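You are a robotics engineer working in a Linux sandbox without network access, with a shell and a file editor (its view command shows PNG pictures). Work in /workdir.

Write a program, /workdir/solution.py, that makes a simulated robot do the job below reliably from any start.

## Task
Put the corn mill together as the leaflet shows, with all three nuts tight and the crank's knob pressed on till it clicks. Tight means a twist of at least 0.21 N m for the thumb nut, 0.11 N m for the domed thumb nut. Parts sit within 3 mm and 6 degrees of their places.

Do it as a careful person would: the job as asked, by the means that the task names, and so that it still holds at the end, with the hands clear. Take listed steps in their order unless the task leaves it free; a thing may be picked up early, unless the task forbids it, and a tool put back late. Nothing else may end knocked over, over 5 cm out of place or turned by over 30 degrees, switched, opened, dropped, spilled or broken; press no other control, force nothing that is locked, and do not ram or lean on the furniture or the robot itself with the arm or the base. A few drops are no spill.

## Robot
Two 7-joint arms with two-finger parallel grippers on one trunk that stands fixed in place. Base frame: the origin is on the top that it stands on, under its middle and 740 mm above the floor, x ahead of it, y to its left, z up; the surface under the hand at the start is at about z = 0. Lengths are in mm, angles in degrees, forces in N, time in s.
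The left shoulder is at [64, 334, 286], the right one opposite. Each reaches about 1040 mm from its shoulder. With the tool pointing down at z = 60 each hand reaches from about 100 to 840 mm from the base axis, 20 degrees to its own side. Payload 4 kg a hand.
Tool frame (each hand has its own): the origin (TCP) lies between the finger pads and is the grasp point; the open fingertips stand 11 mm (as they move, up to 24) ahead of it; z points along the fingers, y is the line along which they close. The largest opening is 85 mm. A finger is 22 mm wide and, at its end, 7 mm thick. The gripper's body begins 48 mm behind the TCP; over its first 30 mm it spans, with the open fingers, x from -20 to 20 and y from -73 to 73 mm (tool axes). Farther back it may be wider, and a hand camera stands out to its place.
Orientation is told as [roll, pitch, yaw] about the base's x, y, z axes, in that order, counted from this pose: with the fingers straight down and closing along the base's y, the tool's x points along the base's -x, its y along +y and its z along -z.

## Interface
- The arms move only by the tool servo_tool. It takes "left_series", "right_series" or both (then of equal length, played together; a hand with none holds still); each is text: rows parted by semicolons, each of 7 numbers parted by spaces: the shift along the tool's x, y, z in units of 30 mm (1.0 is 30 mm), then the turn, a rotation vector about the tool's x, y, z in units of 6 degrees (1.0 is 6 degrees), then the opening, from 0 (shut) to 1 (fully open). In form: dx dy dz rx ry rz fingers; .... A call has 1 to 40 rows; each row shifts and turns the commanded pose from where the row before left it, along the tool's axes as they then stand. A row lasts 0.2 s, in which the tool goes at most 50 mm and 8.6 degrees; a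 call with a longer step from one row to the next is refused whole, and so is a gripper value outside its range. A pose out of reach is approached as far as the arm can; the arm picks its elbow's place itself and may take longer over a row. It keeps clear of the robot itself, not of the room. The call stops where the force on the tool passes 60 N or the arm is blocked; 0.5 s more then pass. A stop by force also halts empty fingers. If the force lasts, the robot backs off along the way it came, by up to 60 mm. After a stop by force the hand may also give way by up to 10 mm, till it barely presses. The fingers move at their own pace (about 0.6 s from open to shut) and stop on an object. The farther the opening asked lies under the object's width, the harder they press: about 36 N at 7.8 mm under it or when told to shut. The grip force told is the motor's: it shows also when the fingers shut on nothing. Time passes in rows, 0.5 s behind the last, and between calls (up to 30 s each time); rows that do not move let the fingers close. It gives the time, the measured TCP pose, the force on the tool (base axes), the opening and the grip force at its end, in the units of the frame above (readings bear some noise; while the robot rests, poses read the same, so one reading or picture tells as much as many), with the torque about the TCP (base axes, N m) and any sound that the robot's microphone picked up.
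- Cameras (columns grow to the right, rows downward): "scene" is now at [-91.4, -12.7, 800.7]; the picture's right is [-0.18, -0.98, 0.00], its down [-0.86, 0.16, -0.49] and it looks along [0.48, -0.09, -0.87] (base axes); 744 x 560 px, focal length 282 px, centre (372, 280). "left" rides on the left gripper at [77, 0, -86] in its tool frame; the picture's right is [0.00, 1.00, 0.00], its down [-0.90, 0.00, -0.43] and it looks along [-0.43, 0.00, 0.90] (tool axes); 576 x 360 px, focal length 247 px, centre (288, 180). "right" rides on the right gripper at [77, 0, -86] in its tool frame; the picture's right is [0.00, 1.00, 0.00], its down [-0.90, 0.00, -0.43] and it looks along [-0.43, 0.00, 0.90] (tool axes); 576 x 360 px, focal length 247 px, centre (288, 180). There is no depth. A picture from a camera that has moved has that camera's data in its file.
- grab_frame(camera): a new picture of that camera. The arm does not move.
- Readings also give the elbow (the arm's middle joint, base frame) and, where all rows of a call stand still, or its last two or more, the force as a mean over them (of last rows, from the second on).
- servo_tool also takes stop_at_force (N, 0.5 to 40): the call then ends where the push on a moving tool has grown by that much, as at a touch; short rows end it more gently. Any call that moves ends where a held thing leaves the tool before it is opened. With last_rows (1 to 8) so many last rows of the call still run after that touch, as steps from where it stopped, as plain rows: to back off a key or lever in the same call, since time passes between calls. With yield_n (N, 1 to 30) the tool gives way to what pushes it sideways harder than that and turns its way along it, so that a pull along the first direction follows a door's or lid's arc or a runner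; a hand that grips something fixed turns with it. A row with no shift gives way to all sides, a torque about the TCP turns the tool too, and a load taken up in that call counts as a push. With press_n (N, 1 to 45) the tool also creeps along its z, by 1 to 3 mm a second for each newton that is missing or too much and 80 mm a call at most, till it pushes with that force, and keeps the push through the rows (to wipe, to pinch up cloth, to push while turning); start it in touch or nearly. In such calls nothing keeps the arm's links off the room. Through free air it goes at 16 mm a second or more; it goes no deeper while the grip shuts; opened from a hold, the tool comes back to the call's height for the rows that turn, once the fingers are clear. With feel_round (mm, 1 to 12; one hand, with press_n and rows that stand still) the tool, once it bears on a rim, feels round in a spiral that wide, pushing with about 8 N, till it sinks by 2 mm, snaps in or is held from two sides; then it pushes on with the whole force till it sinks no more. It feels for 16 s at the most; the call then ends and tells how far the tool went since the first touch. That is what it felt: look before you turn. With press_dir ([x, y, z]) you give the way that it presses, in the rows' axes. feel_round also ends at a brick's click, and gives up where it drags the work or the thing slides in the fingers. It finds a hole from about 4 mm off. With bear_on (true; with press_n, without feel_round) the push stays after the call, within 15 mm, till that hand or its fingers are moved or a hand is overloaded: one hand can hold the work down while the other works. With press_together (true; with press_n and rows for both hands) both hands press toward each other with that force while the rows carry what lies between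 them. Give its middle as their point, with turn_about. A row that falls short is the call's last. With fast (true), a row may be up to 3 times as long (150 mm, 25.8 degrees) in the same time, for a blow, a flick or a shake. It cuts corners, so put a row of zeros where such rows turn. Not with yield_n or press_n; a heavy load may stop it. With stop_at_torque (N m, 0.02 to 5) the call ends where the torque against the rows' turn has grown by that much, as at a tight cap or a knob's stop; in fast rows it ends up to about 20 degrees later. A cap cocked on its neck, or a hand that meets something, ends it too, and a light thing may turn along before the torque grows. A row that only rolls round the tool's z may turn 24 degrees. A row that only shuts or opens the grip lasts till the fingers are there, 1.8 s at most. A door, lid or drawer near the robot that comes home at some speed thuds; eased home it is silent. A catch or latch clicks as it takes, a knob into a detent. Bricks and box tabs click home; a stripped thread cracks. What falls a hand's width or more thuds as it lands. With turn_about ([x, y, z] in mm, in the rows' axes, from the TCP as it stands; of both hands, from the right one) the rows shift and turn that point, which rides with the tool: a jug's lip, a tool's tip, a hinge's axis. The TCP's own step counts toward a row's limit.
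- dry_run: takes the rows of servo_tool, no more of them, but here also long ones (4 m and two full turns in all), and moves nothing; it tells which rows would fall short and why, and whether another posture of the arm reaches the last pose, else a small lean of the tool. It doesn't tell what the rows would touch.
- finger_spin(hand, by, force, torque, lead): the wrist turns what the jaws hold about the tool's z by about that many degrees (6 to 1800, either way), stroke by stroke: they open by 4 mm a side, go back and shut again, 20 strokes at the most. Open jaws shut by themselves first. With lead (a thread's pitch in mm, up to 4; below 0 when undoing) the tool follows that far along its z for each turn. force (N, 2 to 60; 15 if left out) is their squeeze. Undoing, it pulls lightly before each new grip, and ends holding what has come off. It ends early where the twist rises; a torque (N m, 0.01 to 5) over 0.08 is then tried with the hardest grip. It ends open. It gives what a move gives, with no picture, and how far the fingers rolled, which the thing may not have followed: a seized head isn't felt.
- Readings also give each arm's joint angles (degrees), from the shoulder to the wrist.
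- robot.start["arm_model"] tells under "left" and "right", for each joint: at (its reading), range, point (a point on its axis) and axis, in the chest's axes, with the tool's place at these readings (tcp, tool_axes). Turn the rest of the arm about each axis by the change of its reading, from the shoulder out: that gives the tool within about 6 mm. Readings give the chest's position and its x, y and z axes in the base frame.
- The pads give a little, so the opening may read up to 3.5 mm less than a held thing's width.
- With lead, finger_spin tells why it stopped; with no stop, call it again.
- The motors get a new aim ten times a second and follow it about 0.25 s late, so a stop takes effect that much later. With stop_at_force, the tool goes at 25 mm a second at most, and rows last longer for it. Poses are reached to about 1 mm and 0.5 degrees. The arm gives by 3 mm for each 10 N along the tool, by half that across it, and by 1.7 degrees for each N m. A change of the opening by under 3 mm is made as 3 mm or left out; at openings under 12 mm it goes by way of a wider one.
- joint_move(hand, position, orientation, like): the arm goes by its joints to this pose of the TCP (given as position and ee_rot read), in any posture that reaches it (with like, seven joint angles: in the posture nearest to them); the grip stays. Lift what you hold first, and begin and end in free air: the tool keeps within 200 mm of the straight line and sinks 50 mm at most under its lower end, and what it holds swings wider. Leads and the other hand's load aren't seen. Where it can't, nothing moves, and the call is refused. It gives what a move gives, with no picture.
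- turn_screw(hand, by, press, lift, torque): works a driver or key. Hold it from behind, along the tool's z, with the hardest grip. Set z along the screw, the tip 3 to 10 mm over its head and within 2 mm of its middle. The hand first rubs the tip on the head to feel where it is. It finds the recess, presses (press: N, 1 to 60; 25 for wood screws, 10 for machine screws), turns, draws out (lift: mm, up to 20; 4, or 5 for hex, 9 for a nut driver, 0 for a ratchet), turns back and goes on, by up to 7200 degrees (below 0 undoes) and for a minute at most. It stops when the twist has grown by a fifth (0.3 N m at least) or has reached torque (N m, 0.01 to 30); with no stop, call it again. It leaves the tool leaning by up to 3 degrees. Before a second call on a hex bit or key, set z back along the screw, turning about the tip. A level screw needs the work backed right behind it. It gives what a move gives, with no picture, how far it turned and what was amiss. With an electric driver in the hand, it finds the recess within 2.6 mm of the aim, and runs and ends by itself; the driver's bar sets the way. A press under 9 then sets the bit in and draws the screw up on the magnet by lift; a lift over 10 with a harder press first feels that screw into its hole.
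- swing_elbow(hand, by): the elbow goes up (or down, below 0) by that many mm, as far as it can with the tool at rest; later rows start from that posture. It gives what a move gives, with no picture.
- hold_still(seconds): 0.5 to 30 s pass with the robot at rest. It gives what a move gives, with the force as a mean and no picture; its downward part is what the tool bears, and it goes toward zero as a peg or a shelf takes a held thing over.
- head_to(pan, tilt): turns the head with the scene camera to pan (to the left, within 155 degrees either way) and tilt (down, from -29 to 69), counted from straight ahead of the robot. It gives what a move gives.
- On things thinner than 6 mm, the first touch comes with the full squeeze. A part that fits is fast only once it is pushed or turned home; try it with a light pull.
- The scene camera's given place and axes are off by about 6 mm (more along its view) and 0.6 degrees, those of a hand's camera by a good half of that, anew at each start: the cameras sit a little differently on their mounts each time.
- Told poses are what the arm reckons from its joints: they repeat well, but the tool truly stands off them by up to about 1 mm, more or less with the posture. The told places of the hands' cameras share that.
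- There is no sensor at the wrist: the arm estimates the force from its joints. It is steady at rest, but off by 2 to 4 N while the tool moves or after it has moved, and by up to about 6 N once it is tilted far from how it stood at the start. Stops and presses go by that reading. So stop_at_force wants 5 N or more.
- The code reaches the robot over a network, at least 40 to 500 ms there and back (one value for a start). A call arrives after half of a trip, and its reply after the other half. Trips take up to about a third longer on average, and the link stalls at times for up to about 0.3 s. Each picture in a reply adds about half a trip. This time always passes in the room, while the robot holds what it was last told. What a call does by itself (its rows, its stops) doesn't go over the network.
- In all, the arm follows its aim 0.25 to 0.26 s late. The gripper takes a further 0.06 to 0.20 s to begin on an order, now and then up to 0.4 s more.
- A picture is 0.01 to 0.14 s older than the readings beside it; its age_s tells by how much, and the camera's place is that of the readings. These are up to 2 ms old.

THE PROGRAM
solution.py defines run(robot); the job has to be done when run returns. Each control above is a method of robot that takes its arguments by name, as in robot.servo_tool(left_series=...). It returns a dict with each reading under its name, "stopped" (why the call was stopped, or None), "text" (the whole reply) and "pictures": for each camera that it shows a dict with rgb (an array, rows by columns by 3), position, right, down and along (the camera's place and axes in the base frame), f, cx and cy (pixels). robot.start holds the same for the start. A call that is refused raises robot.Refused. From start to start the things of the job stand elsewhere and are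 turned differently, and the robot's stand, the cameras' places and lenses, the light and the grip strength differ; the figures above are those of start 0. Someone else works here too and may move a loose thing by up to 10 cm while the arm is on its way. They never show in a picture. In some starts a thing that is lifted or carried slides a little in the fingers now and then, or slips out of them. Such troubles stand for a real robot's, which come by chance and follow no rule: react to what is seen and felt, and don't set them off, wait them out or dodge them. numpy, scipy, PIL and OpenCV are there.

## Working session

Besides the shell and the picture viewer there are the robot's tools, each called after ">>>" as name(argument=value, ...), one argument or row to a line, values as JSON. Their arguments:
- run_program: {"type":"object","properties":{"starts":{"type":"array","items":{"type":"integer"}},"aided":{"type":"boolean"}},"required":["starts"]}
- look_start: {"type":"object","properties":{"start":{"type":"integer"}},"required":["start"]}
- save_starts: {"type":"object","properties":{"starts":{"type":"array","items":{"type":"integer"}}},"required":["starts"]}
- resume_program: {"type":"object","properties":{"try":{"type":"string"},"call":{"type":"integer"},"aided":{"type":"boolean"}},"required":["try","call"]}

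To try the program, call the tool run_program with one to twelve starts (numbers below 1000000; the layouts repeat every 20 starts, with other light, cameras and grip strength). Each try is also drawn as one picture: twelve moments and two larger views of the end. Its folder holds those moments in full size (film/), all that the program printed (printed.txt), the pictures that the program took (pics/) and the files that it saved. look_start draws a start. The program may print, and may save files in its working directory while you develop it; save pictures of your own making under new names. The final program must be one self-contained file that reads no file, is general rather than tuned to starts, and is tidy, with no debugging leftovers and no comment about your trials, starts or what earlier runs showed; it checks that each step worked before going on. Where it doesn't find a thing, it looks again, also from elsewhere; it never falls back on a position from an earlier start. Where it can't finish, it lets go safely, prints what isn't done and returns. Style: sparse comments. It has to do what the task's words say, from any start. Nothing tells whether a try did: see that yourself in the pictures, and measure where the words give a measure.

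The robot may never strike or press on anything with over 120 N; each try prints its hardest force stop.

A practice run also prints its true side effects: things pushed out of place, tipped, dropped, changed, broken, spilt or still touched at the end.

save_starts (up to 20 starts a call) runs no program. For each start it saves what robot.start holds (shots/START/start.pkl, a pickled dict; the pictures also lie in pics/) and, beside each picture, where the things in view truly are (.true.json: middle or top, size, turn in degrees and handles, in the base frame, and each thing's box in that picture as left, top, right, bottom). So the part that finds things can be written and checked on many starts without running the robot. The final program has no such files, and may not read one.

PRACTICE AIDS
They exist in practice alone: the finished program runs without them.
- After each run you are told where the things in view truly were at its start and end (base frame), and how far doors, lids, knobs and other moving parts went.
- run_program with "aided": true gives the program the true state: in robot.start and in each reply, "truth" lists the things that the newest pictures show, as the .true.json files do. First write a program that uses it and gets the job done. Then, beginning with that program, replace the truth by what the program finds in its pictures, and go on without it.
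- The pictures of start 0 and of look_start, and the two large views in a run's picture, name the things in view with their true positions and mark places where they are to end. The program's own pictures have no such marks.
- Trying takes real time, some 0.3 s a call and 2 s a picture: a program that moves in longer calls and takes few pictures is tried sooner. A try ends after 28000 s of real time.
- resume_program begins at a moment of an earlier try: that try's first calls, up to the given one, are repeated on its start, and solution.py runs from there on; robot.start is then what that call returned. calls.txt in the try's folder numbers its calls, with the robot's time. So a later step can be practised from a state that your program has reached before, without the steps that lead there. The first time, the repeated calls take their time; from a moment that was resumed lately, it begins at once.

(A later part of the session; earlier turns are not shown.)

>>> run_program(
  starts=[0,1,3,4,5,6,7,8,11,12],
  aided=true,
)

```text
start 0: the program did not end by itself; ended at 15 s after 11 calls; force stops 0; side effects: none; picture: runs/012_start0/film.png
truly, at the start (base frame, mm): corn mill case middle [357.0, -110.0, 88.0], turned 163.0 degrees; meal drawer middle [201.0, 141.0, 22.0], turned 153.0 degrees; ring burr middle [569.0, 269.0, 13.0], turned -39.0 degrees; spindle middle [287.0, 338.0, 84.0], turned -64.0 degrees; cone burr middle [351.0, 259.0, 16.0], turned -48.0 degrees; hopper middle [422.0, 103.0, 29.0], turned -154.0 degrees; bridge middle [425.0, -459.0, 6.0], turned -6.0 degrees; brass bush middle [207.0, -322.0, 12.0], turned 102.0 degrees; crank middle [320.0, -362.0, 16.0], turned 149.0 degrees; sleeve middle [449.0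, 219.0, 38.0], turned -91.0 degrees; sleeve middle [407.0, 334.0, 38.0], turned -100.0 degrees; thumb nut middle [154.0, -329.0, 8.0], turned 38.0 degrees; thumb nut middle [258.0, -463.0, 8.0], turned -56.0 degrees; crank knob middle [253.0, -253.0, 15.0], turned -2.0 degrees; leaflet middle [620.0, -20.0, 133.0], turned -87.0 degrees
truly, at the end (base frame, mm): corn mill case middle [357.0, -110.0, 88.0], turned 163.0 degrees; meal drawer middle [201.0, 141.0, 22.0], turned 153.0 degrees; ring burr middle [569.0, 269.0, 13.0], turned -39.0 degrees; spindle middle [287.0, 338.0, 84.0], turned -64.0 degrees; cone burr middle [351.0, 259.0, 16.0], turned -48.0 degrees; hopper middle [422.0, 103.0, 29.0], turned -154.0 degrees; bridge middle [425.0, -459.0, 6.0], turned -6.0 degrees; brass bush middle [207.0, -322.0, 12.0], turned 102.0 degrees; setting ring middle [133.0, -428.0, 8.0], turned 69.0 degrees; crank middle [320.0, -362.0, 16.0], turned 149.0 degrees; sleeve middle [449.0, 219.0, 38.0], turned -91.0 degrees; sleeve middle [407.0, 334.0, 38.0], turned -100.0 degrees; thumb nut middle [154.0, -329.0, 8.0], turned 38.0 degrees; thumb nut middle [258.0, -463.0, 8.0], turned -56.0 degrees; domed thumb nut middle [211.0, -593.0, 10.0], turned -108.0 degrees; crank knob middle [253.0, -253.0, 15.0], turned -2.0 degrees

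start 1: the program did not end by itself; ended at 12 s after 11 calls; force stops 0; side effects: none; picture: runs/012_start1/film.png
truly, at the start (base frame, mm): corn mill case middle [333.0, -94.0, 88.0], turned 20.0 degrees; meal drawer middle [241.0, 116.0, 22.0], turned -92.0 degrees; ring burr middle [285.0, 437.0, 13.0], turned 148.0 degrees; spindle middle [256.0, 287.0, 84.0], turned -106.0 degrees; cone burr middle [568.0, 242.0, 16.0], turned 53.0 degrees; hopper middle [401.0, 97.0, 29.0], turned -75.0 degrees; bridge middle [504.0, -390.0, 6.0], turned -3.0 degrees; brass bush middle [304.0, -358.0, 12.0], turned -53.0 degrees; setting ring middle [378.0, -481.0, 8.0], turned 179.0 degrees; crank middle [469.0, -568.0, 16.0], turned -2.0 degrees; sleeve middle [501.0, 187.0, 38.0], turned -78.0 degrees; sleeve middle [314.0, 216.0, 38.0], turned -60.0 degrees; thumb nut middle [144.0, -121.0, 8.0], turned 124.0 degrees; thumb nut middle [170.0, 17.0, 8.0], turned 130.0 degrees; crank knob middle [168.0, -274.0, 15.0], turned 134.0 degrees; leaflet middle [579.0, -85.0, 133.0], turned -90.0 degrees
truly, at the end (base frame, mm): corn mill case middle [333.0, -94.0, 88.0], turned 20.0 degrees; meal drawer middle [241.0, 116.0, 22.0], turned -92.0 degrees; ring burr middle [285.0, 437.0, 13.0], turned 148.0 degrees; spindle middle [256.0, 287.0, 84.0], turned -106.0 degrees; cone burr middle [568.0, 242.0, 16.0], turned 53.0 degrees; hopper middle [401.0, 97.0, 29.0], turned -75.0 degrees; bridge middle [504.0, -390.0, 6.0], turned -3.0 degrees; brass bush middle [304.0, -358.0, 12.0], turned -53.0 degrees; setting ring middle [378.0, -481.0, 8.0], turned 179.0 degrees; crank middle [469.0, -568.0, 16.0], turned -2.0 degrees; sleeve middle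 [501.0, 187.0, 38.0], turned -78.0 degrees; sleeve middle [314.0, 216.0, 38.0], turned -60.0 degrees; thumb nut middle [144.0, -121.0, 8.0], turned 124.0 degrees; thumb nut middle [170.0, 17.0, 8.0], turned 130.0 degrees; crank knob middle [168.0, -274.0, 15.0], turned 134.0 degrees; spindle holder middle [256.0, 287.0, 14.0], turned -106.0 degrees

start 3: the program ran to its end; ended at 177 s after 67 calls; force stops 0; side effects: none; picture: runs/012_start3/film.png
truly, at the start (base frame, mm): corn mill case middle [428.0, 1.0, 88.0], turned -93.0 degrees; meal drawer middle [122.0, 99.0, 22.0], turned 158.0 degrees; ring burr middle [234.0, 433.0, 13.0], turned -7.0 degrees; spindle middle [455.0, 462.0, 84.0], turned -89.0 degrees; cone burr middle [376.0, 511.0, 16.0], turned 4.0 degrees; hopper middle [393.0, 234.0, 29.0], turned -109.0 degrees; bridge middle [545.0, -250.0, 6.0], turned 14.0 degrees; brass bush middle [255.0, -53.0, 12.0], turned -124.0 degrees; setting ring middle [359.0, -303.0, 8.0], turned -18.0 degrees; crank middle [373.0, -189.0, 16.0], turned 33.0 degrees; sleeve middle [517.0, 369.0, 38.0], turned -87.0 degrees; sleeve middle [402.0, 403.0, 38.0], turned -56.0 degrees; thumb nut middle [464.0, -142.0, 8.0], turned 90.0 degrees; thumb nut middle [321.0, 117.0, 8.0], turned 82.0 degrees; domed thumb nut middle [518.0, -384.0, 10.0], turned 172.0 degrees; crank knob middle [280.0, -192.0, 15.0], turned 21.0 degrees
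truly, at the end (base frame, mm): corn mill case middle [428.0, 1.0, 88.0], turned -93.0 degrees; meal drawer middle [122.0, 99.0, 22.0], turned 158.0 degrees; ring burr middle [234.0, 433.0, 13.0], turned -7.0 degrees; spindle middle [455.0, 462.0, 84.0], turned -89.0 degrees; cone burr middle [376.0, 511.0, 16.0], turned 4.0 degrees; hopper middle [393.0, 234.0, 29.0], turned -109.0 degrees; bridge middle [545.0, -250.0, 6.0], turned 14.0 degrees; brass bush middle [255.0, -53.0, 12.0], turned -124.0 degrees; setting ring middle [359.0, -303.0, 8.0], turned -18.0 degrees; crank middle [373.0, -189.0, 16.0], turned 33.0 degrees; sleeve middle [517.0, 369.0, 38.0], turned -87.0 degrees; sleeve middle [402.0, 403.0, 38.0], turned -56.0 degrees; thumb nut middle [464.0, -142.0, 8.0], turned 90.0 degrees; thumb nut middle [321.0, 117.0, 8.0], turned 82.0 degrees; domed thumb nut middle [518.0, -384.0, 10.0], turned 172.0 degrees; crank knob middle [280.0, -192.0, 15.0], turned 21.0 degrees

start 4: the program did not end by itself; ended at 12 s after 11 calls; force stops 0; side effects: none; picture: runs/012_start4/film.png
truly, at the start (base frame, mm): corn mill case middle [362.0, 33.0, 88.0], turned -95.0 degrees; meal drawer middle [233.0, 233.0, 22.0], turned -82.0 degrees; ring burr middle [467.0, 439.0, 13.0], turned 173.0 degrees; spindle middle [210.0, 342.0, 84.0], turned -55.0 degrees; cone burr middle [391.0, 279.0, 16.0], turned 155.0 degrees; hopper middle [135.0, 82.0, 29.0], turned 71.0 degrees; bridge middle [504.0, -285.0, 6.0], turned -167.0 degrees; brass bush middle [284.0, -292.0, 12.0], turned -4.0 degrees; setting ring middle [302.0, -347.0, 8.0], turned 149.0 degrees; crank middle [212.0, -60.0, 16.0], turned -70.0 degrees; sleeve middle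 [468.0, 358.0, 38.0], turned -97.0 degrees; sleeve middle [393.0, 352.0, 38.0], turned -84.0 degrees; thumb nut middle [266.0, -153.0, 8.0], turned 121.0 degrees; thumb nut middle [139.0, -44.0, 8.0], turned -15.0 degrees; domed thumb nut middle [64.0, -135.0, 10.0], turned 69.0 degrees; crank knob middle [381.0, -382.0, 15.0], turned -98.0 degrees
truly, at the end (base frame, mm): corn mill case middle [362.0, 33.0, 88.0], turned -95.0 degrees; meal drawer middle [233.0, 233.0, 22.0], turned -82.0 degrees; ring burr middle [467.0, 439.0, 13.0], turned 173.0 degrees; spindle middle [210.0, 342.0, 84.0], turned -55.0 degrees; cone burr middle [391.0, 279.0, 16.0], turned 155.0 degrees; hopper middle [135.0, 82.0, 29.0], turned 71.0 degrees; bridge middle [504.0, -285.0, 6.0], turned -167.0 degrees; brass bush middle [284.0, -292.0, 12.0], turned -4.0 degrees; setting ring middle [302.0, -347.0, 8.0], turned 149.0 degrees; crank middle [212.0, -60.0, 16.0], turned -70.0 degrees; sleeve middle [468.0, 358.0, 38.0], turned -97.0 degrees; sleeve middle [393.0, 352.0, 38.0], turned -84.0 degrees; thumb nut middle [266.0, -153.0, 8.0], turned 121.0 degrees; thumb nut middle [139.0, -44.0, 8.0], turned -15.0 degrees; domed thumb nut middle [64.0, -135.0, 10.0], turned 69.0 degrees; crank knob middle [381.0, -382.0, 15.0], turned -98.0 degrees

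start 5: the program ran to its end; ended at 93 s after 37 calls; force stops 0; side effects: none; picture: runs/012_start5/film.png
truly, at the start (base frame, mm): corn mill case middle [329.0, -40.0, 88.0], turned -139.0 degrees; meal drawer middle [277.0, 190.0, 22.0], turned -92.0 degrees; ring burr middle [526.0, 469.0, 13.0], turned 177.0 degrees; spindle middle [226.0, 349.0, 84.0], turned -82.0 degrees; cone burr middle [578.0, 279.0, 16.0], turned 152.0 degrees; hopper middle [464.0, 184.0, 29.0], turned -86.0 degrees; bridge middle [496.0, -346.0, 6.0], turned -93.0 degrees; brass bush middle [634.0, -272.0, 12.0], turned 115.0 degrees; setting ring middle [300.0, -471.0, 8.0], turned -18.0 degrees; crank middle [359.0, -307.0, 16.0], turned 174.0 degrees; sleeve middle [368.0, 286.0, 38.0], turned -63.0 degrees; sleeve middle [330.0, 378.0, 38.0], turned -66.0 degrees; thumb nut middle [406.0, -376.0, 8.0], turned -41.0 degrees; thumb nut middle [280.0, -245.0, 8.0], turned 143.0 degrees; crank knob middle [199.0, -217.0, 15.0], turned 52.0 degrees; leaflet middle [634.0, -11.0, 133.0], turned -91.0 degrees
truly, at the end (base frame, mm): corn mill case middle [329.0, -40.0, 88.0], turned -139.0 degrees; meal drawer middle [277.0, 190.0, 22.0], turned -92.0 degrees; ring burr middle [526.0, 469.0, 13.0], turned 177.0 degrees; spindle middle [226.0, 349.0, 84.0], turned -82.0 degrees; cone burr middle [578.0, 279.0, 16.0], turned 152.0 degrees; hopper middle [464.0, 184.0, 29.0], turned -86.0 degrees; bridge middle [496.0, -346.0, 6.0], turned -93.0 degrees; brass bush middle [634.0, -272.0, 12.0], turned 115.0 degrees; setting ring middle [300.0, -471.0, 8.0], turned -18.0 degrees; crank middle [359.0, -307.0, 16.0], turned 174.0 degrees; sleeve middle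 [368.0, 286.0, 38.0], turned -63.0 degrees; sleeve middle [330.0, 378.0, 38.0], turned -66.0 degrees; thumb nut middle [406.0, -376.0, 8.0], turned -41.0 degrees; thumb nut middle [280.0, -245.0, 8.0], turned 143.0 degrees; domed thumb nut middle [125.0, -390.0, 10.0], turned 52.0 degrees; crank knob middle [199.0, -217.0, 15.0], turned 52.0 degrees

start 6: the program ran to its end; ended at 101 s after 38 calls; force stops 0; side effects: none; picture: runs/012_start6/film.png
truly, at the start (base frame, mm): corn mill case middle [416.0, 72.0, 88.0], turned -91.0 degrees; meal drawer middle [173.0, 36.0, 22.0], turned -83.0 degrees; ring burr middle [294.0, 280.0, 13.0], turned -169.0 degrees; spindle middle [313.0, 383.0, 84.0], turned -125.0 degrees; hopper middle [412.0, 256.0, 29.0], turned -87.0 degrees; bridge middle [607.0, -313.0, 6.0], turned -90.0 degrees; brass bush middle [302.0, -22.0, 12.0], turned 73.0 degrees; setting ring middle [373.0, -135.0, 8.0], turned -166.0 degrees; crank middle [177.0, -223.0, 16.0], turned 112.0 degrees; sleeve middle [504.0, 402.0, 38.0], turned -87.0 degrees; sleeve middle [521.0, 356.0, 38.0], turned -81.0 degrees; thumb nut middle [437.0, -163.0, 8.0], turned -114.0 degrees; thumb nut middle [506.0, -314.0, 8.0], turned 133.0 degrees; domed thumb nut middle [157.0, -108.0, 10.0], turned 92.0 degrees; crank knob middle [335.0, -281.0, 15.0], turned 77.0 degrees; leaflet middle [634.0, 63.0, 133.0], turned -90.0 degrees
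truly, at the end (base frame, mm): corn mill case middle [416.0, 72.0, 88.0], turned -91.0 degrees; meal drawer middle [173.0, 36.0, 22.0], turned -83.0 degrees; ring burr middle [294.0, 280.0, 13.0], turned -169.0 degrees; spindle middle [313.0, 383.0, 84.0], turned -125.0 degrees; cone burr middle [417.0, 617.0, 16.0], turned -144.0 degrees; hopper middle [412.0, 256.0, 29.0], turned -87.0 degrees; bridge middle [607.0, -313.0, 6.0], turned -90.0 degrees; brass bush middle [302.0, -22.0, 12.0], turned 73.0 degrees; setting ring middle [373.0, -135.0, 8.0], turned -166.0 degrees; crank middle [177.0, -223.0, 16.0], turned 112.0 degrees; sleeve middle [504.0, 402.0, 38.0], turned -87.0 degrees; sleeve middle [521.0, 356.0, 38.0], turned -81.0 degrees; thumb nut middle [437.0, -163.0, 8.0], turned -114.0 degrees; thumb nut middle [506.0, -314.0, 8.0], turned 133.0 degrees; domed thumb nut middle [157.0, -108.0, 10.0], turned 92.0 degrees; crank knob middle [335.0, -281.0, 15.0], turned 77.0 degrees

start 7: the program ran to its end; ended at 103 s after 37 calls; force stops 0; side effects: none; picture: runs/012_start7/film.png
truly, at the start (base frame, mm): corn mill case middle [336.0, -59.0, 88.0], turned -44.0 degrees; meal drawer middle [-33.0, -201.0, 22.0], turned -9.0 degrees; spindle middle [8.0, 160.0, 84.0], turned -73.0 degrees; cone burr middle [-62.0, 263.0, 16.0], turned -156.0 degrees; hopper middle [144.0, 17.0, 29.0], turned -40.0 degrees; bridge middle [662.0, -175.0, 6.0], turned 19.0 degrees; brass bush middle [417.0, -272.0, 12.0], turned -115.0 degrees; setting ring middle [395.0, -507.0, 8.0], turned -22.0 degrees; crank middle [168.0, -148.0, 16.0], turned 95.0 degrees; sleeve middle [185.0, 170.0, 38.0], turned -36.0 degrees; sleeve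 middle [113.0, 252.0, 38.0], turned -10.0 degrees; thumb nut middle [226.0, -367.0, 8.0], turned -131.0 degrees; thumb nut middle [348.0, -330.0, 8.0], turned 173.0 degrees; domed thumb nut middle [500.0, -360.0, 10.0], turned -81.0 degrees; crank knob middle [609.0, -415.0, 15.0], turned -113.0 degrees; leaflet middle [469.0, 66.0, 133.0], turned -45.0 degrees
truly, at the end (base frame, mm): corn mill case middle [336.0, -59.0, 88.0], turned -44.0 degrees; meal drawer middle [-33.0, -201.0, 22.0], turned -9.0 degrees; ring burr middle [-142.0, 36.0, 13.0], turned 66.0 degrees; spindle middle [8.0, 160.0, 84.0], turned -73.0 degrees; cone burr middle [-62.0, 263.0, 16.0], turned -156.0 degrees; hopper middle [144.0, 17.0, 29.0], turned -40.0 degrees; bridge middle [662.0, -175.0, 6.0], turned 19.0 degrees; brass bush middle [417.0, -272.0, 12.0], turned -115.0 degrees; setting ring middle [395.0, -507.0, 8.0], turned -22.0 degrees; crank middle [168.0, -148.0, 16.0], turned 95.0 degrees; sleeve middle [185.0, 170.0, 38.0], turned -36.0 degrees; sleeve middle [113.0, 252.0, 38.0], turned -10.0 degrees; thumb nut middle [226.0, -367.0, 8.0], turned -131.0 degrees; thumb nut middle [348.0, -330.0, 8.0], turned 173.0 degrees; domed thumb nut middle [500.0, -360.0, 10.0], turned -81.0 degrees; crank knob middle [609.0, -415.0, 15.0], turned -113.0 degrees

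start 8: the program ran to its end; ended at 97 s after 38 calls; force stops 0; side effects: none; picture: runs/012_start8/film.png
truly, at the start (base frame, mm): corn mill case middle [395.0, 65.0, 88.0], turned -90.0 degrees; meal drawer middle [252.0, 281.0, 22.0], turned -34.0 degrees; ring burr middle [503.0, 541.0, 13.0], turned 34.0 degrees; spindle middle [279.0, 444.0, 84.0], turned -71.0 degrees; cone burr middle [312.0, 548.0, 16.0], turned 138.0 degrees; hopper middle [204.0, 113.0, 29.0], turned -175.0 degrees; bridge middle [221.0, -449.0, 6.0], turned -8.0 degrees; brass bush middle [400.0, -309.0, 12.0], turned 44.0 degrees; setting ring middle [242.0, -134.0, 8.0], turned 11.0 degrees; crank middle [365.0, -175.0, 16.0], turned 4.0 degrees; sleeve middle [429.0, 402.0, 38.0], turned -110.0 degrees; sleeve middle [544.0, 340.0, 38.0], turned -109.0 degrees; thumb nut middle [372.0, 237.0, 8.0], turned 102.0 degrees; thumb nut middle [444.0, -90.0, 8.0], turned -10.0 degrees; domed thumb nut middle [294.0, 97.0, 10.0], turned 104.0 degrees; crank knob middle [480.0, -201.0, 15.0], turned 16.0 degrees
truly, at the end (base frame, mm): corn mill case middle [395.0, 65.0, 88.0], turned -90.0 degrees; meal drawer middle [252.0, 281.0, 22.0], turned -34.0 degrees; ring burr middle [503.0, 541.0, 13.0], turned 34.0 degrees; spindle middle [279.0, 444.0, 84.0], turned -71.0 degrees; cone burr middle [312.0, 548.0, 16.0], turned 138.0 degrees; hopper middle [204.0, 113.0, 29.0], turned -175.0 degrees; bridge middle [221.0, -449.0, 6.0], turned -8.0 degrees; brass bush middle [400.0, -309.0, 12.0], turned 44.0 degrees; setting ring middle [242.0, -134.0, 8.0], turned 11.0 degrees; crank middle [365.0, -175.0, 16.0], turned 4.0 degrees; sleeve middle [429.0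, 402.0, 38.0], turned -110.0 degrees; sleeve middle [544.0, 340.0, 38.0], turned -109.0 degrees; thumb nut middle [372.0, 237.0, 8.0], turned 102.0 degrees; thumb nut middle [444.0, -90.0, 8.0], turned -10.0 degrees; domed thumb nut middle [294.0, 97.0, 10.0], turned 104.0 degrees; crank knob middle [480.0, -201.0, 15.0], turned 16.0 degrees

start 11: the program did not end by itself; ended at 12 s after 11 calls; force stops 0; side effects: none; picture: runs/012_start11/film.png
truly, at the start (base frame, mm): corn mill case middle [433.0, -4.0, 88.0], turned -90.0 degrees; meal drawer middle [160.0, 142.0, 22.0], turned 45.0 degrees; ring burr middle [538.0, 323.0, 13.0], turned -139.0 degrees; spindle middle [198.0, 315.0, 84.0], turned -126.0 degrees; cone burr middle [366.0, 154.0, 16.0], turned -167.0 degrees; hopper middle [184.0, -128.0, 29.0], turned 41.0 degrees; bridge middle [446.0, -481.0, 6.0], turned 101.0 degrees; brass bush middle [394.0, -230.0, 12.0], turned 38.0 degrees; setting ring middle [179.0, -329.0, 8.0], turned -75.0 degrees; crank middle [239.0, -573.0, 16.0], turned 178.0 degrees; sleeve middle [508.0, 197.0, 38.0], turned -125.0 degrees; sleeve middle [322.0, 225.0, 38.0], turned -66.0 degrees; thumb nut middle [313.0, -155.0, 8.0], turned 97.0 degrees; thumb nut middle [191.0, -383.0, 8.0], turned 97.0 degrees; domed thumb nut middle [453.0, -269.0, 10.0], turned 65.0 degrees; crank knob middle [293.0, -319.0, 15.0], turned -100.0 degrees
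truly, at the end (base frame, mm): corn mill case middle [433.0, -4.0, 88.0], turned -90.0 degrees; meal drawer middle [160.0, 142.0, 22.0], turned 45.0 degrees; ring burr middle [538.0, 323.0, 13.0], turned -139.0 degrees; spindle middle [198.0, 315.0, 84.0], turned -126.0 degrees; cone burr middle [366.0, 154.0, 16.0], turned -167.0 degrees; hopper middle [184.0, -128.0, 29.0], turned 41.0 degrees; bridge middle [446.0, -481.0, 6.0], turned 101.0 degrees; brass bush middle [394.0, -230.0, 12.0], turned 38.0 degrees; setting ring middle [179.0, -329.0, 8.0], turned -75.0 degrees; crank middle [239.0, -573.0, 16.0], turned 178.0 degrees; sleeve middle [508.0, 197.0, 38.0], turned -125.0 degrees; sleeve middle [322.0, 225.0, 38.0], turned -66.0 degrees; thumb nut middle [313.0, -155.0, 8.0], turned 97.0 degrees; thumb nut middle [191.0, -383.0, 8.0], turned 97.0 degrees; domed thumb nut middle [453.0, -269.0, 10.0], turned 65.0 degrees; crank knob middle [293.0, -319.0, 15.0], turned -100.0 degrees

start 12: the program did not end by itself; ended at 13 s after 11 calls; force stops 0; side effects: none; picture: runs/012_start12/film.png
truly, at the start (base frame, mm): corn mill case middle [348.0, -176.0, 88.0], turned -81.0 degrees; meal drawer middle [137.0, 30.0, 22.0], turned 158.0 degrees; ring burr middle [299.0, 109.0, 13.0], turned 68.0 degrees; spindle middle [214.0, 297.0, 84.0], turned -106.0 degrees; cone burr middle [161.0, -167.0, 16.0], turned 54.0 degrees; hopper middle [407.0, 87.0, 29.0], turned -90.0 degrees; bridge middle [491.0, -481.0, 6.0], turned -98.0 degrees; brass bush middle [408.0, -519.0, 12.0], turned -147.0 degrees; setting ring middle [270.0, -337.0, 8.0], turned -36.0 degrees; crank middle [277.0, -493.0, 16.0], turned 84.0 degrees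; sleeve middle [490.0, 178.0, 38.0], turned -64.0 degrees; sleeve middle [299.0, 242.0, 38.0], turned -76.0 degrees; thumb nut middle [527.0, -627.0, 8.0], turned -69.0 degrees; thumb nut middle [162.0, -234.0, 8.0], turned -110.0 degrees; domed thumb nut middle [210.0, -287.0, 10.0], turned -82.0 degrees; crank knob middle [348.0, -348.0, 15.0], turned 27.0 degrees
truly, at the end (base frame, mm): corn mill case middle [348.0, -176.0, 88.0], turned -81.0 degrees; meal drawer middle [137.0, 30.0, 22.0], turned 158.0 degrees; ring burr middle [299.0, 109.0, 13.0], turned 68.0 degrees; spindle middle [214.0, 297.0, 84.0], turned -106.0 degrees; cone burr middle [161.0, -167.0, 16.0], turned 54.0 degrees; hopper middle [407.0, 87.0, 29.0], turned -90.0 degrees; bridge middle [491.0, -481.0, 6.0], turned -98.0 degrees; brass bush middle [408.0, -519.0, 12.0], turned -147.0 degrees; setting ring middle [270.0, -337.0, 8.0], turned -36.0 degrees; crank middle [277.0, -493.0, 16.0], turned 84.0 degrees; sleeve middle [490.0, 178.0, 38.0], turned -64.0 degrees; sleeve middle [299.0, 242.0, 38.0], turned -76.0 degrees; thumb nut middle [527.0, -627.0, 8.0], turned -69.0 degrees; thumb nut middle [162.0, -234.0, 8.0], turned -110.0 degrees; domed thumb nut middle [210.0, -287.0, 10.0], turned -82.0 degrees; crank knob middle [348.0, -348.0, 15.0], turned 27.0 degrees
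```

```bash
cd /workdir; for s in 0 1 4; do ls runs/012_start$s; cat runs/012_start$s/printed.txt runs/012_start$s/notes.txt; tail -3 runs/012_start$s/calls.txt | cut -c1-200; done; for s in 3 5; do echo == $s; grep -v '>>' runs/012_start$s/notes.txt | cut -c1-200; done; free -m; cat /sys/fs/cgroup/memory.max; nproc
```

```text
calls.txt
film
film.png
notes.txt
pics
printed.txt
solution.py
[7 8s] calibrated 0.94
[10 12s] calibrated 0.95
9 12.5 s joint_move
10 12.8 s grab_frame
11 14.5 s grab_frame
calls.txt
film
film.png
notes.txt
pics
printed.txt
solution.py
[7 7s] calibrated 0.89
[10 11s] calibrated 0.92
9 11.2 s joint_move
10 11.3 s grab_frame
11 12.3 s grab_frame
calls.txt
film
film.png
notes.txt
pics
printed.txt
solution.py
[7 6s] calibrated 0.94
[10 12s] calibrated 0.9
9 11.5 s joint_move
10 11.6 s grab_frame
11 12.4 s grab_frame
== 3
[7 6s] calibrated 0.9
[10 11s] calibrated 0.94
[11 11s] leaflet 0.22
[30 51s] swept 1714 9 45.0
[30 51s] found case 0.6 [427.33   0.95  88.25] [(np.float64(0.6), 'case', 0)]
[30 51s] found drawer 0.62 [121.97  98.86  21.8 ] [(np.float64(0.41), 'drawer', 18), (np.float64(0.4), 'drawer', 7), (np.float64(0.32), 'drawer', 21), (np.float64(0.29), 'drawer', 35)]
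[30 51s] found hopper 0.62 [392.31 233.97  28.15] []
[30 51s] found spindle holder 0.52 [453.51 461.92  13.95] [(np.float64(0.04), 'spindle holder', 538), (np.float64(0.0), 'spindle holder', 487)]
[30 51s] found bridge 0.8 [ 544.2  -249.06    6.05] [(np.float64(0.54), 'bridge', 41), (np.float64(0.15), 'bridge', 424)]
[30 51s] found knob 0.67 [ 279.6  -191.74   15.27] [(np.float64(0.37), 'knob', 839), (np.float64(0.35), 'knob', 7), (np.float64(0.34), 'knob', 3), (np.float64(0.3), 'knob', 3)]
[30 51s] found sleeve 0.81 [400.78 402.68  38.25] [(np.float64(0.74), 'cone burr', 114), (np.float64(0.56), 'ring burr', 172), (np.float64(0.54), 'sleeve', 119), (np.float64(0.42), 'cone burr', 137)]
[30 51s] found cone burr 0.74 [374.41 510.86  16.15] [(np.float64(0.56), 'ring burr', 162), (np.float64(0.54), 'sleeve', 201), (np.float64(0.42), 'cone burr', 212), (np.float64(0.37), 'sleeve', 27)]
[30 51s] found ring burr 0.56 [232.93 432.02  13.1 ] [(np.float64(0.54), 'sleeve', 290), (np.float64(0.35), 'sleeve', 660), (np.float64(0.32), 'sleeve', 477), (np.float64(0.31), 'sleeve', 747)]
[30 51s] found sleeve 0.54 [515.3  369.4   38.25] [(np.float64(0.35), 'sleeve', 609), (np.float64(0.32), 'sleeve', 486), (np.float64(0.31), 'sleeve', 688), (np.float64(0.22), 'sleeve', 874)]
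[30 51s] found setting ring 0.72 [ 358.46 -302.59    7.85] [(np.float64(0.71), 'bush', 270), (np.float64(0.68), 'bush', 419), (np.float64(0.67), 'thumb nut', 193), (np.float64(0.66), 'thumb nut', 422)
[30 51s] found bush 0.71 [254.33 -53.37  11.85] [(np.float64(0.68), 'bush', 181), (np.float64(0.67), 'thumb nut', 228), (np.float64(0.66), 'thumb nut', 183), (np.float64(0.48), 'thumb nut', 5)]
[30 51s] found thumb nut 0.67 [ 464.28 -141.14    7.4 ] [(np.float64(0.66), 'thumb nut', 296), (np.float64(0.38), 'thumb nut', 430)]
[30 51s] found thumb nut 0.66 [320.19 117.36   7.4 ] [(np.float64(0.38), 'thumb nut', 297)]
[30 51s] found domed nut 0.66 [ 339.43 -209.89    9.55] [(np.float64(0.51), 'domed nut', 252), (np.float64(0.33), 'domed nut', 245), (np.float64(0.26), 'domed nut', 293), (np.float64(0.17), 'domed nut
[30 51s] still wanted ['crank']
[45 106s] swept 105 6 10.5
[45 106s] still wanted ['crank']
[62 158s] swept 230 6 30.0
[62 158s] still wanted ['crank']
[62 158s] leaflet (0.6530909990950802, 0.3149078726968174)
[64 166s] side -1 left
[66 176s] side 1 left
== 5
[7 7s] calibrated 0.91
[10 13s] calibrated 0.88
[11 13s] leaflet 0.22
[31 55s] swept 1717 10 52.5
[31 55s] found case 0.5 [328.19 -40.44  88.25] [(np.float64(0.49), 'case', 0)]
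[31 55s] found drawer 0.43 [277.25 190.28  21.8 ] [(np.float64(0.32), 'drawer', 22), (np.float64(0.32), 'drawer', 22), (np.float64(0.28), 'drawer', 7), (np.float64(0.27), 'drawer', 11)]
[31 55s] found hopper 0.44 [464.17 185.48  28.15] []
[31 55s] found spindle holder 0.6 [226.72 350.1   13.95] [(np.float64(0.27), 'spindle holder', 22), (np.float64(0.25), 'spindle holder', 11)]
[31 55s] found bridge 0.68 [ 495.21 -346.2     6.05] [(np.float64(0.41), 'bridge', 42), (np.float64(0.14), 'bridge', 539)]
[31 55s] found crank 0.6 [ 358.53 -307.27   16.  ] [(np.float64(0.54), 'crank', 0)]
[31 55s] found knob 0.47 [ 198.77 -217.54   15.27] [(np.float64(0.37), 'knob', 3), (np.float64(0.35), 'knob', 3), (np.float64(0.33), 'knob', 3), (np.float64(0.29), 'knob', 1)]
[31 55s] found cone burr 0.68 [578.08 280.32  16.15] [(np.float64(0.66), 'sleeve', 267), (np.float64(0.62), 'sleeve', 210), (np.float64(0.54), 'ring burr', 196), (np.float64(0.36), 'sleeve', 24)]
[31 55s] found sleeve 0.66 [331.36 379.16  38.25] [(np.float64(0.62), 'sleeve', 99), (np.float64(0.54), 'ring burr', 217), (np.float64(0.26), 'sleeve', 294), (np.float64(0.25), 'sleeve', 257)]
[31 55s] found sleeve 0.62 [369.18 287.41  38.25] [(np.float64(0.54), 'ring burr', 242), (np.float64(0.26), 'sleeve', 320), (np.float64(0.25), 'sleeve', 305), (np.float64(0.16), 'sleeve', 713)]
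[31 55s] found ring burr 0.54 [526.65 469.85  13.1 ] [(np.float64(0.14), 'ring burr', 477)]
[31 55s] found thumb nut 0.79 [ 406.   -375.71    7.4 ] [(np.float64(0.75), 'setting ring', 143), (np.float64(0.69), 'thumb nut', 182), (np.float64(0.62), 'bush', 250), (np.float64(0.56), 'bush', 5)]
[31 55s] found setting ring 0.75 [ 299.9  -471.31    7.85] [(np.float64(0.69), 'thumb nut', 227), (np.float64(0.62), 'bush', 388), (np.float64(0.48), 'bush', 226), (np.float64(0.4), 'thumb nut', 392)]
[31 55s] found thumb nut 0.69 [ 278.93 -244.9     7.4 ] [(np.float64(0.62), 'bush', 355), (np.float64(0.48), 'bush', 5), (np.float64(0.4), 'thumb nut', 357), (np.float64(0.37), 'bush', 10)]
[31 55s] found bush 0.62 [ 633.01 -271.84   11.85] []
[31 55s] found domed nut 0.45 [ 125.51 -391.4     9.55] [(np.float64(0.0), 'domed nut', 861)]
[31 55s] still wanted []
[31 55s] leaflet (0.5180275809010267, 0.46219931271477666)
[33 83s] side -1 left
[36 91s] side 1 right
               total        used        free      shared  buff/cache   available
Mem:            3984         313        3646          13         242        3671
Swap:              0           0           0
2cat: /sys/fs/cgroup/memory.max: No such file or directory
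```

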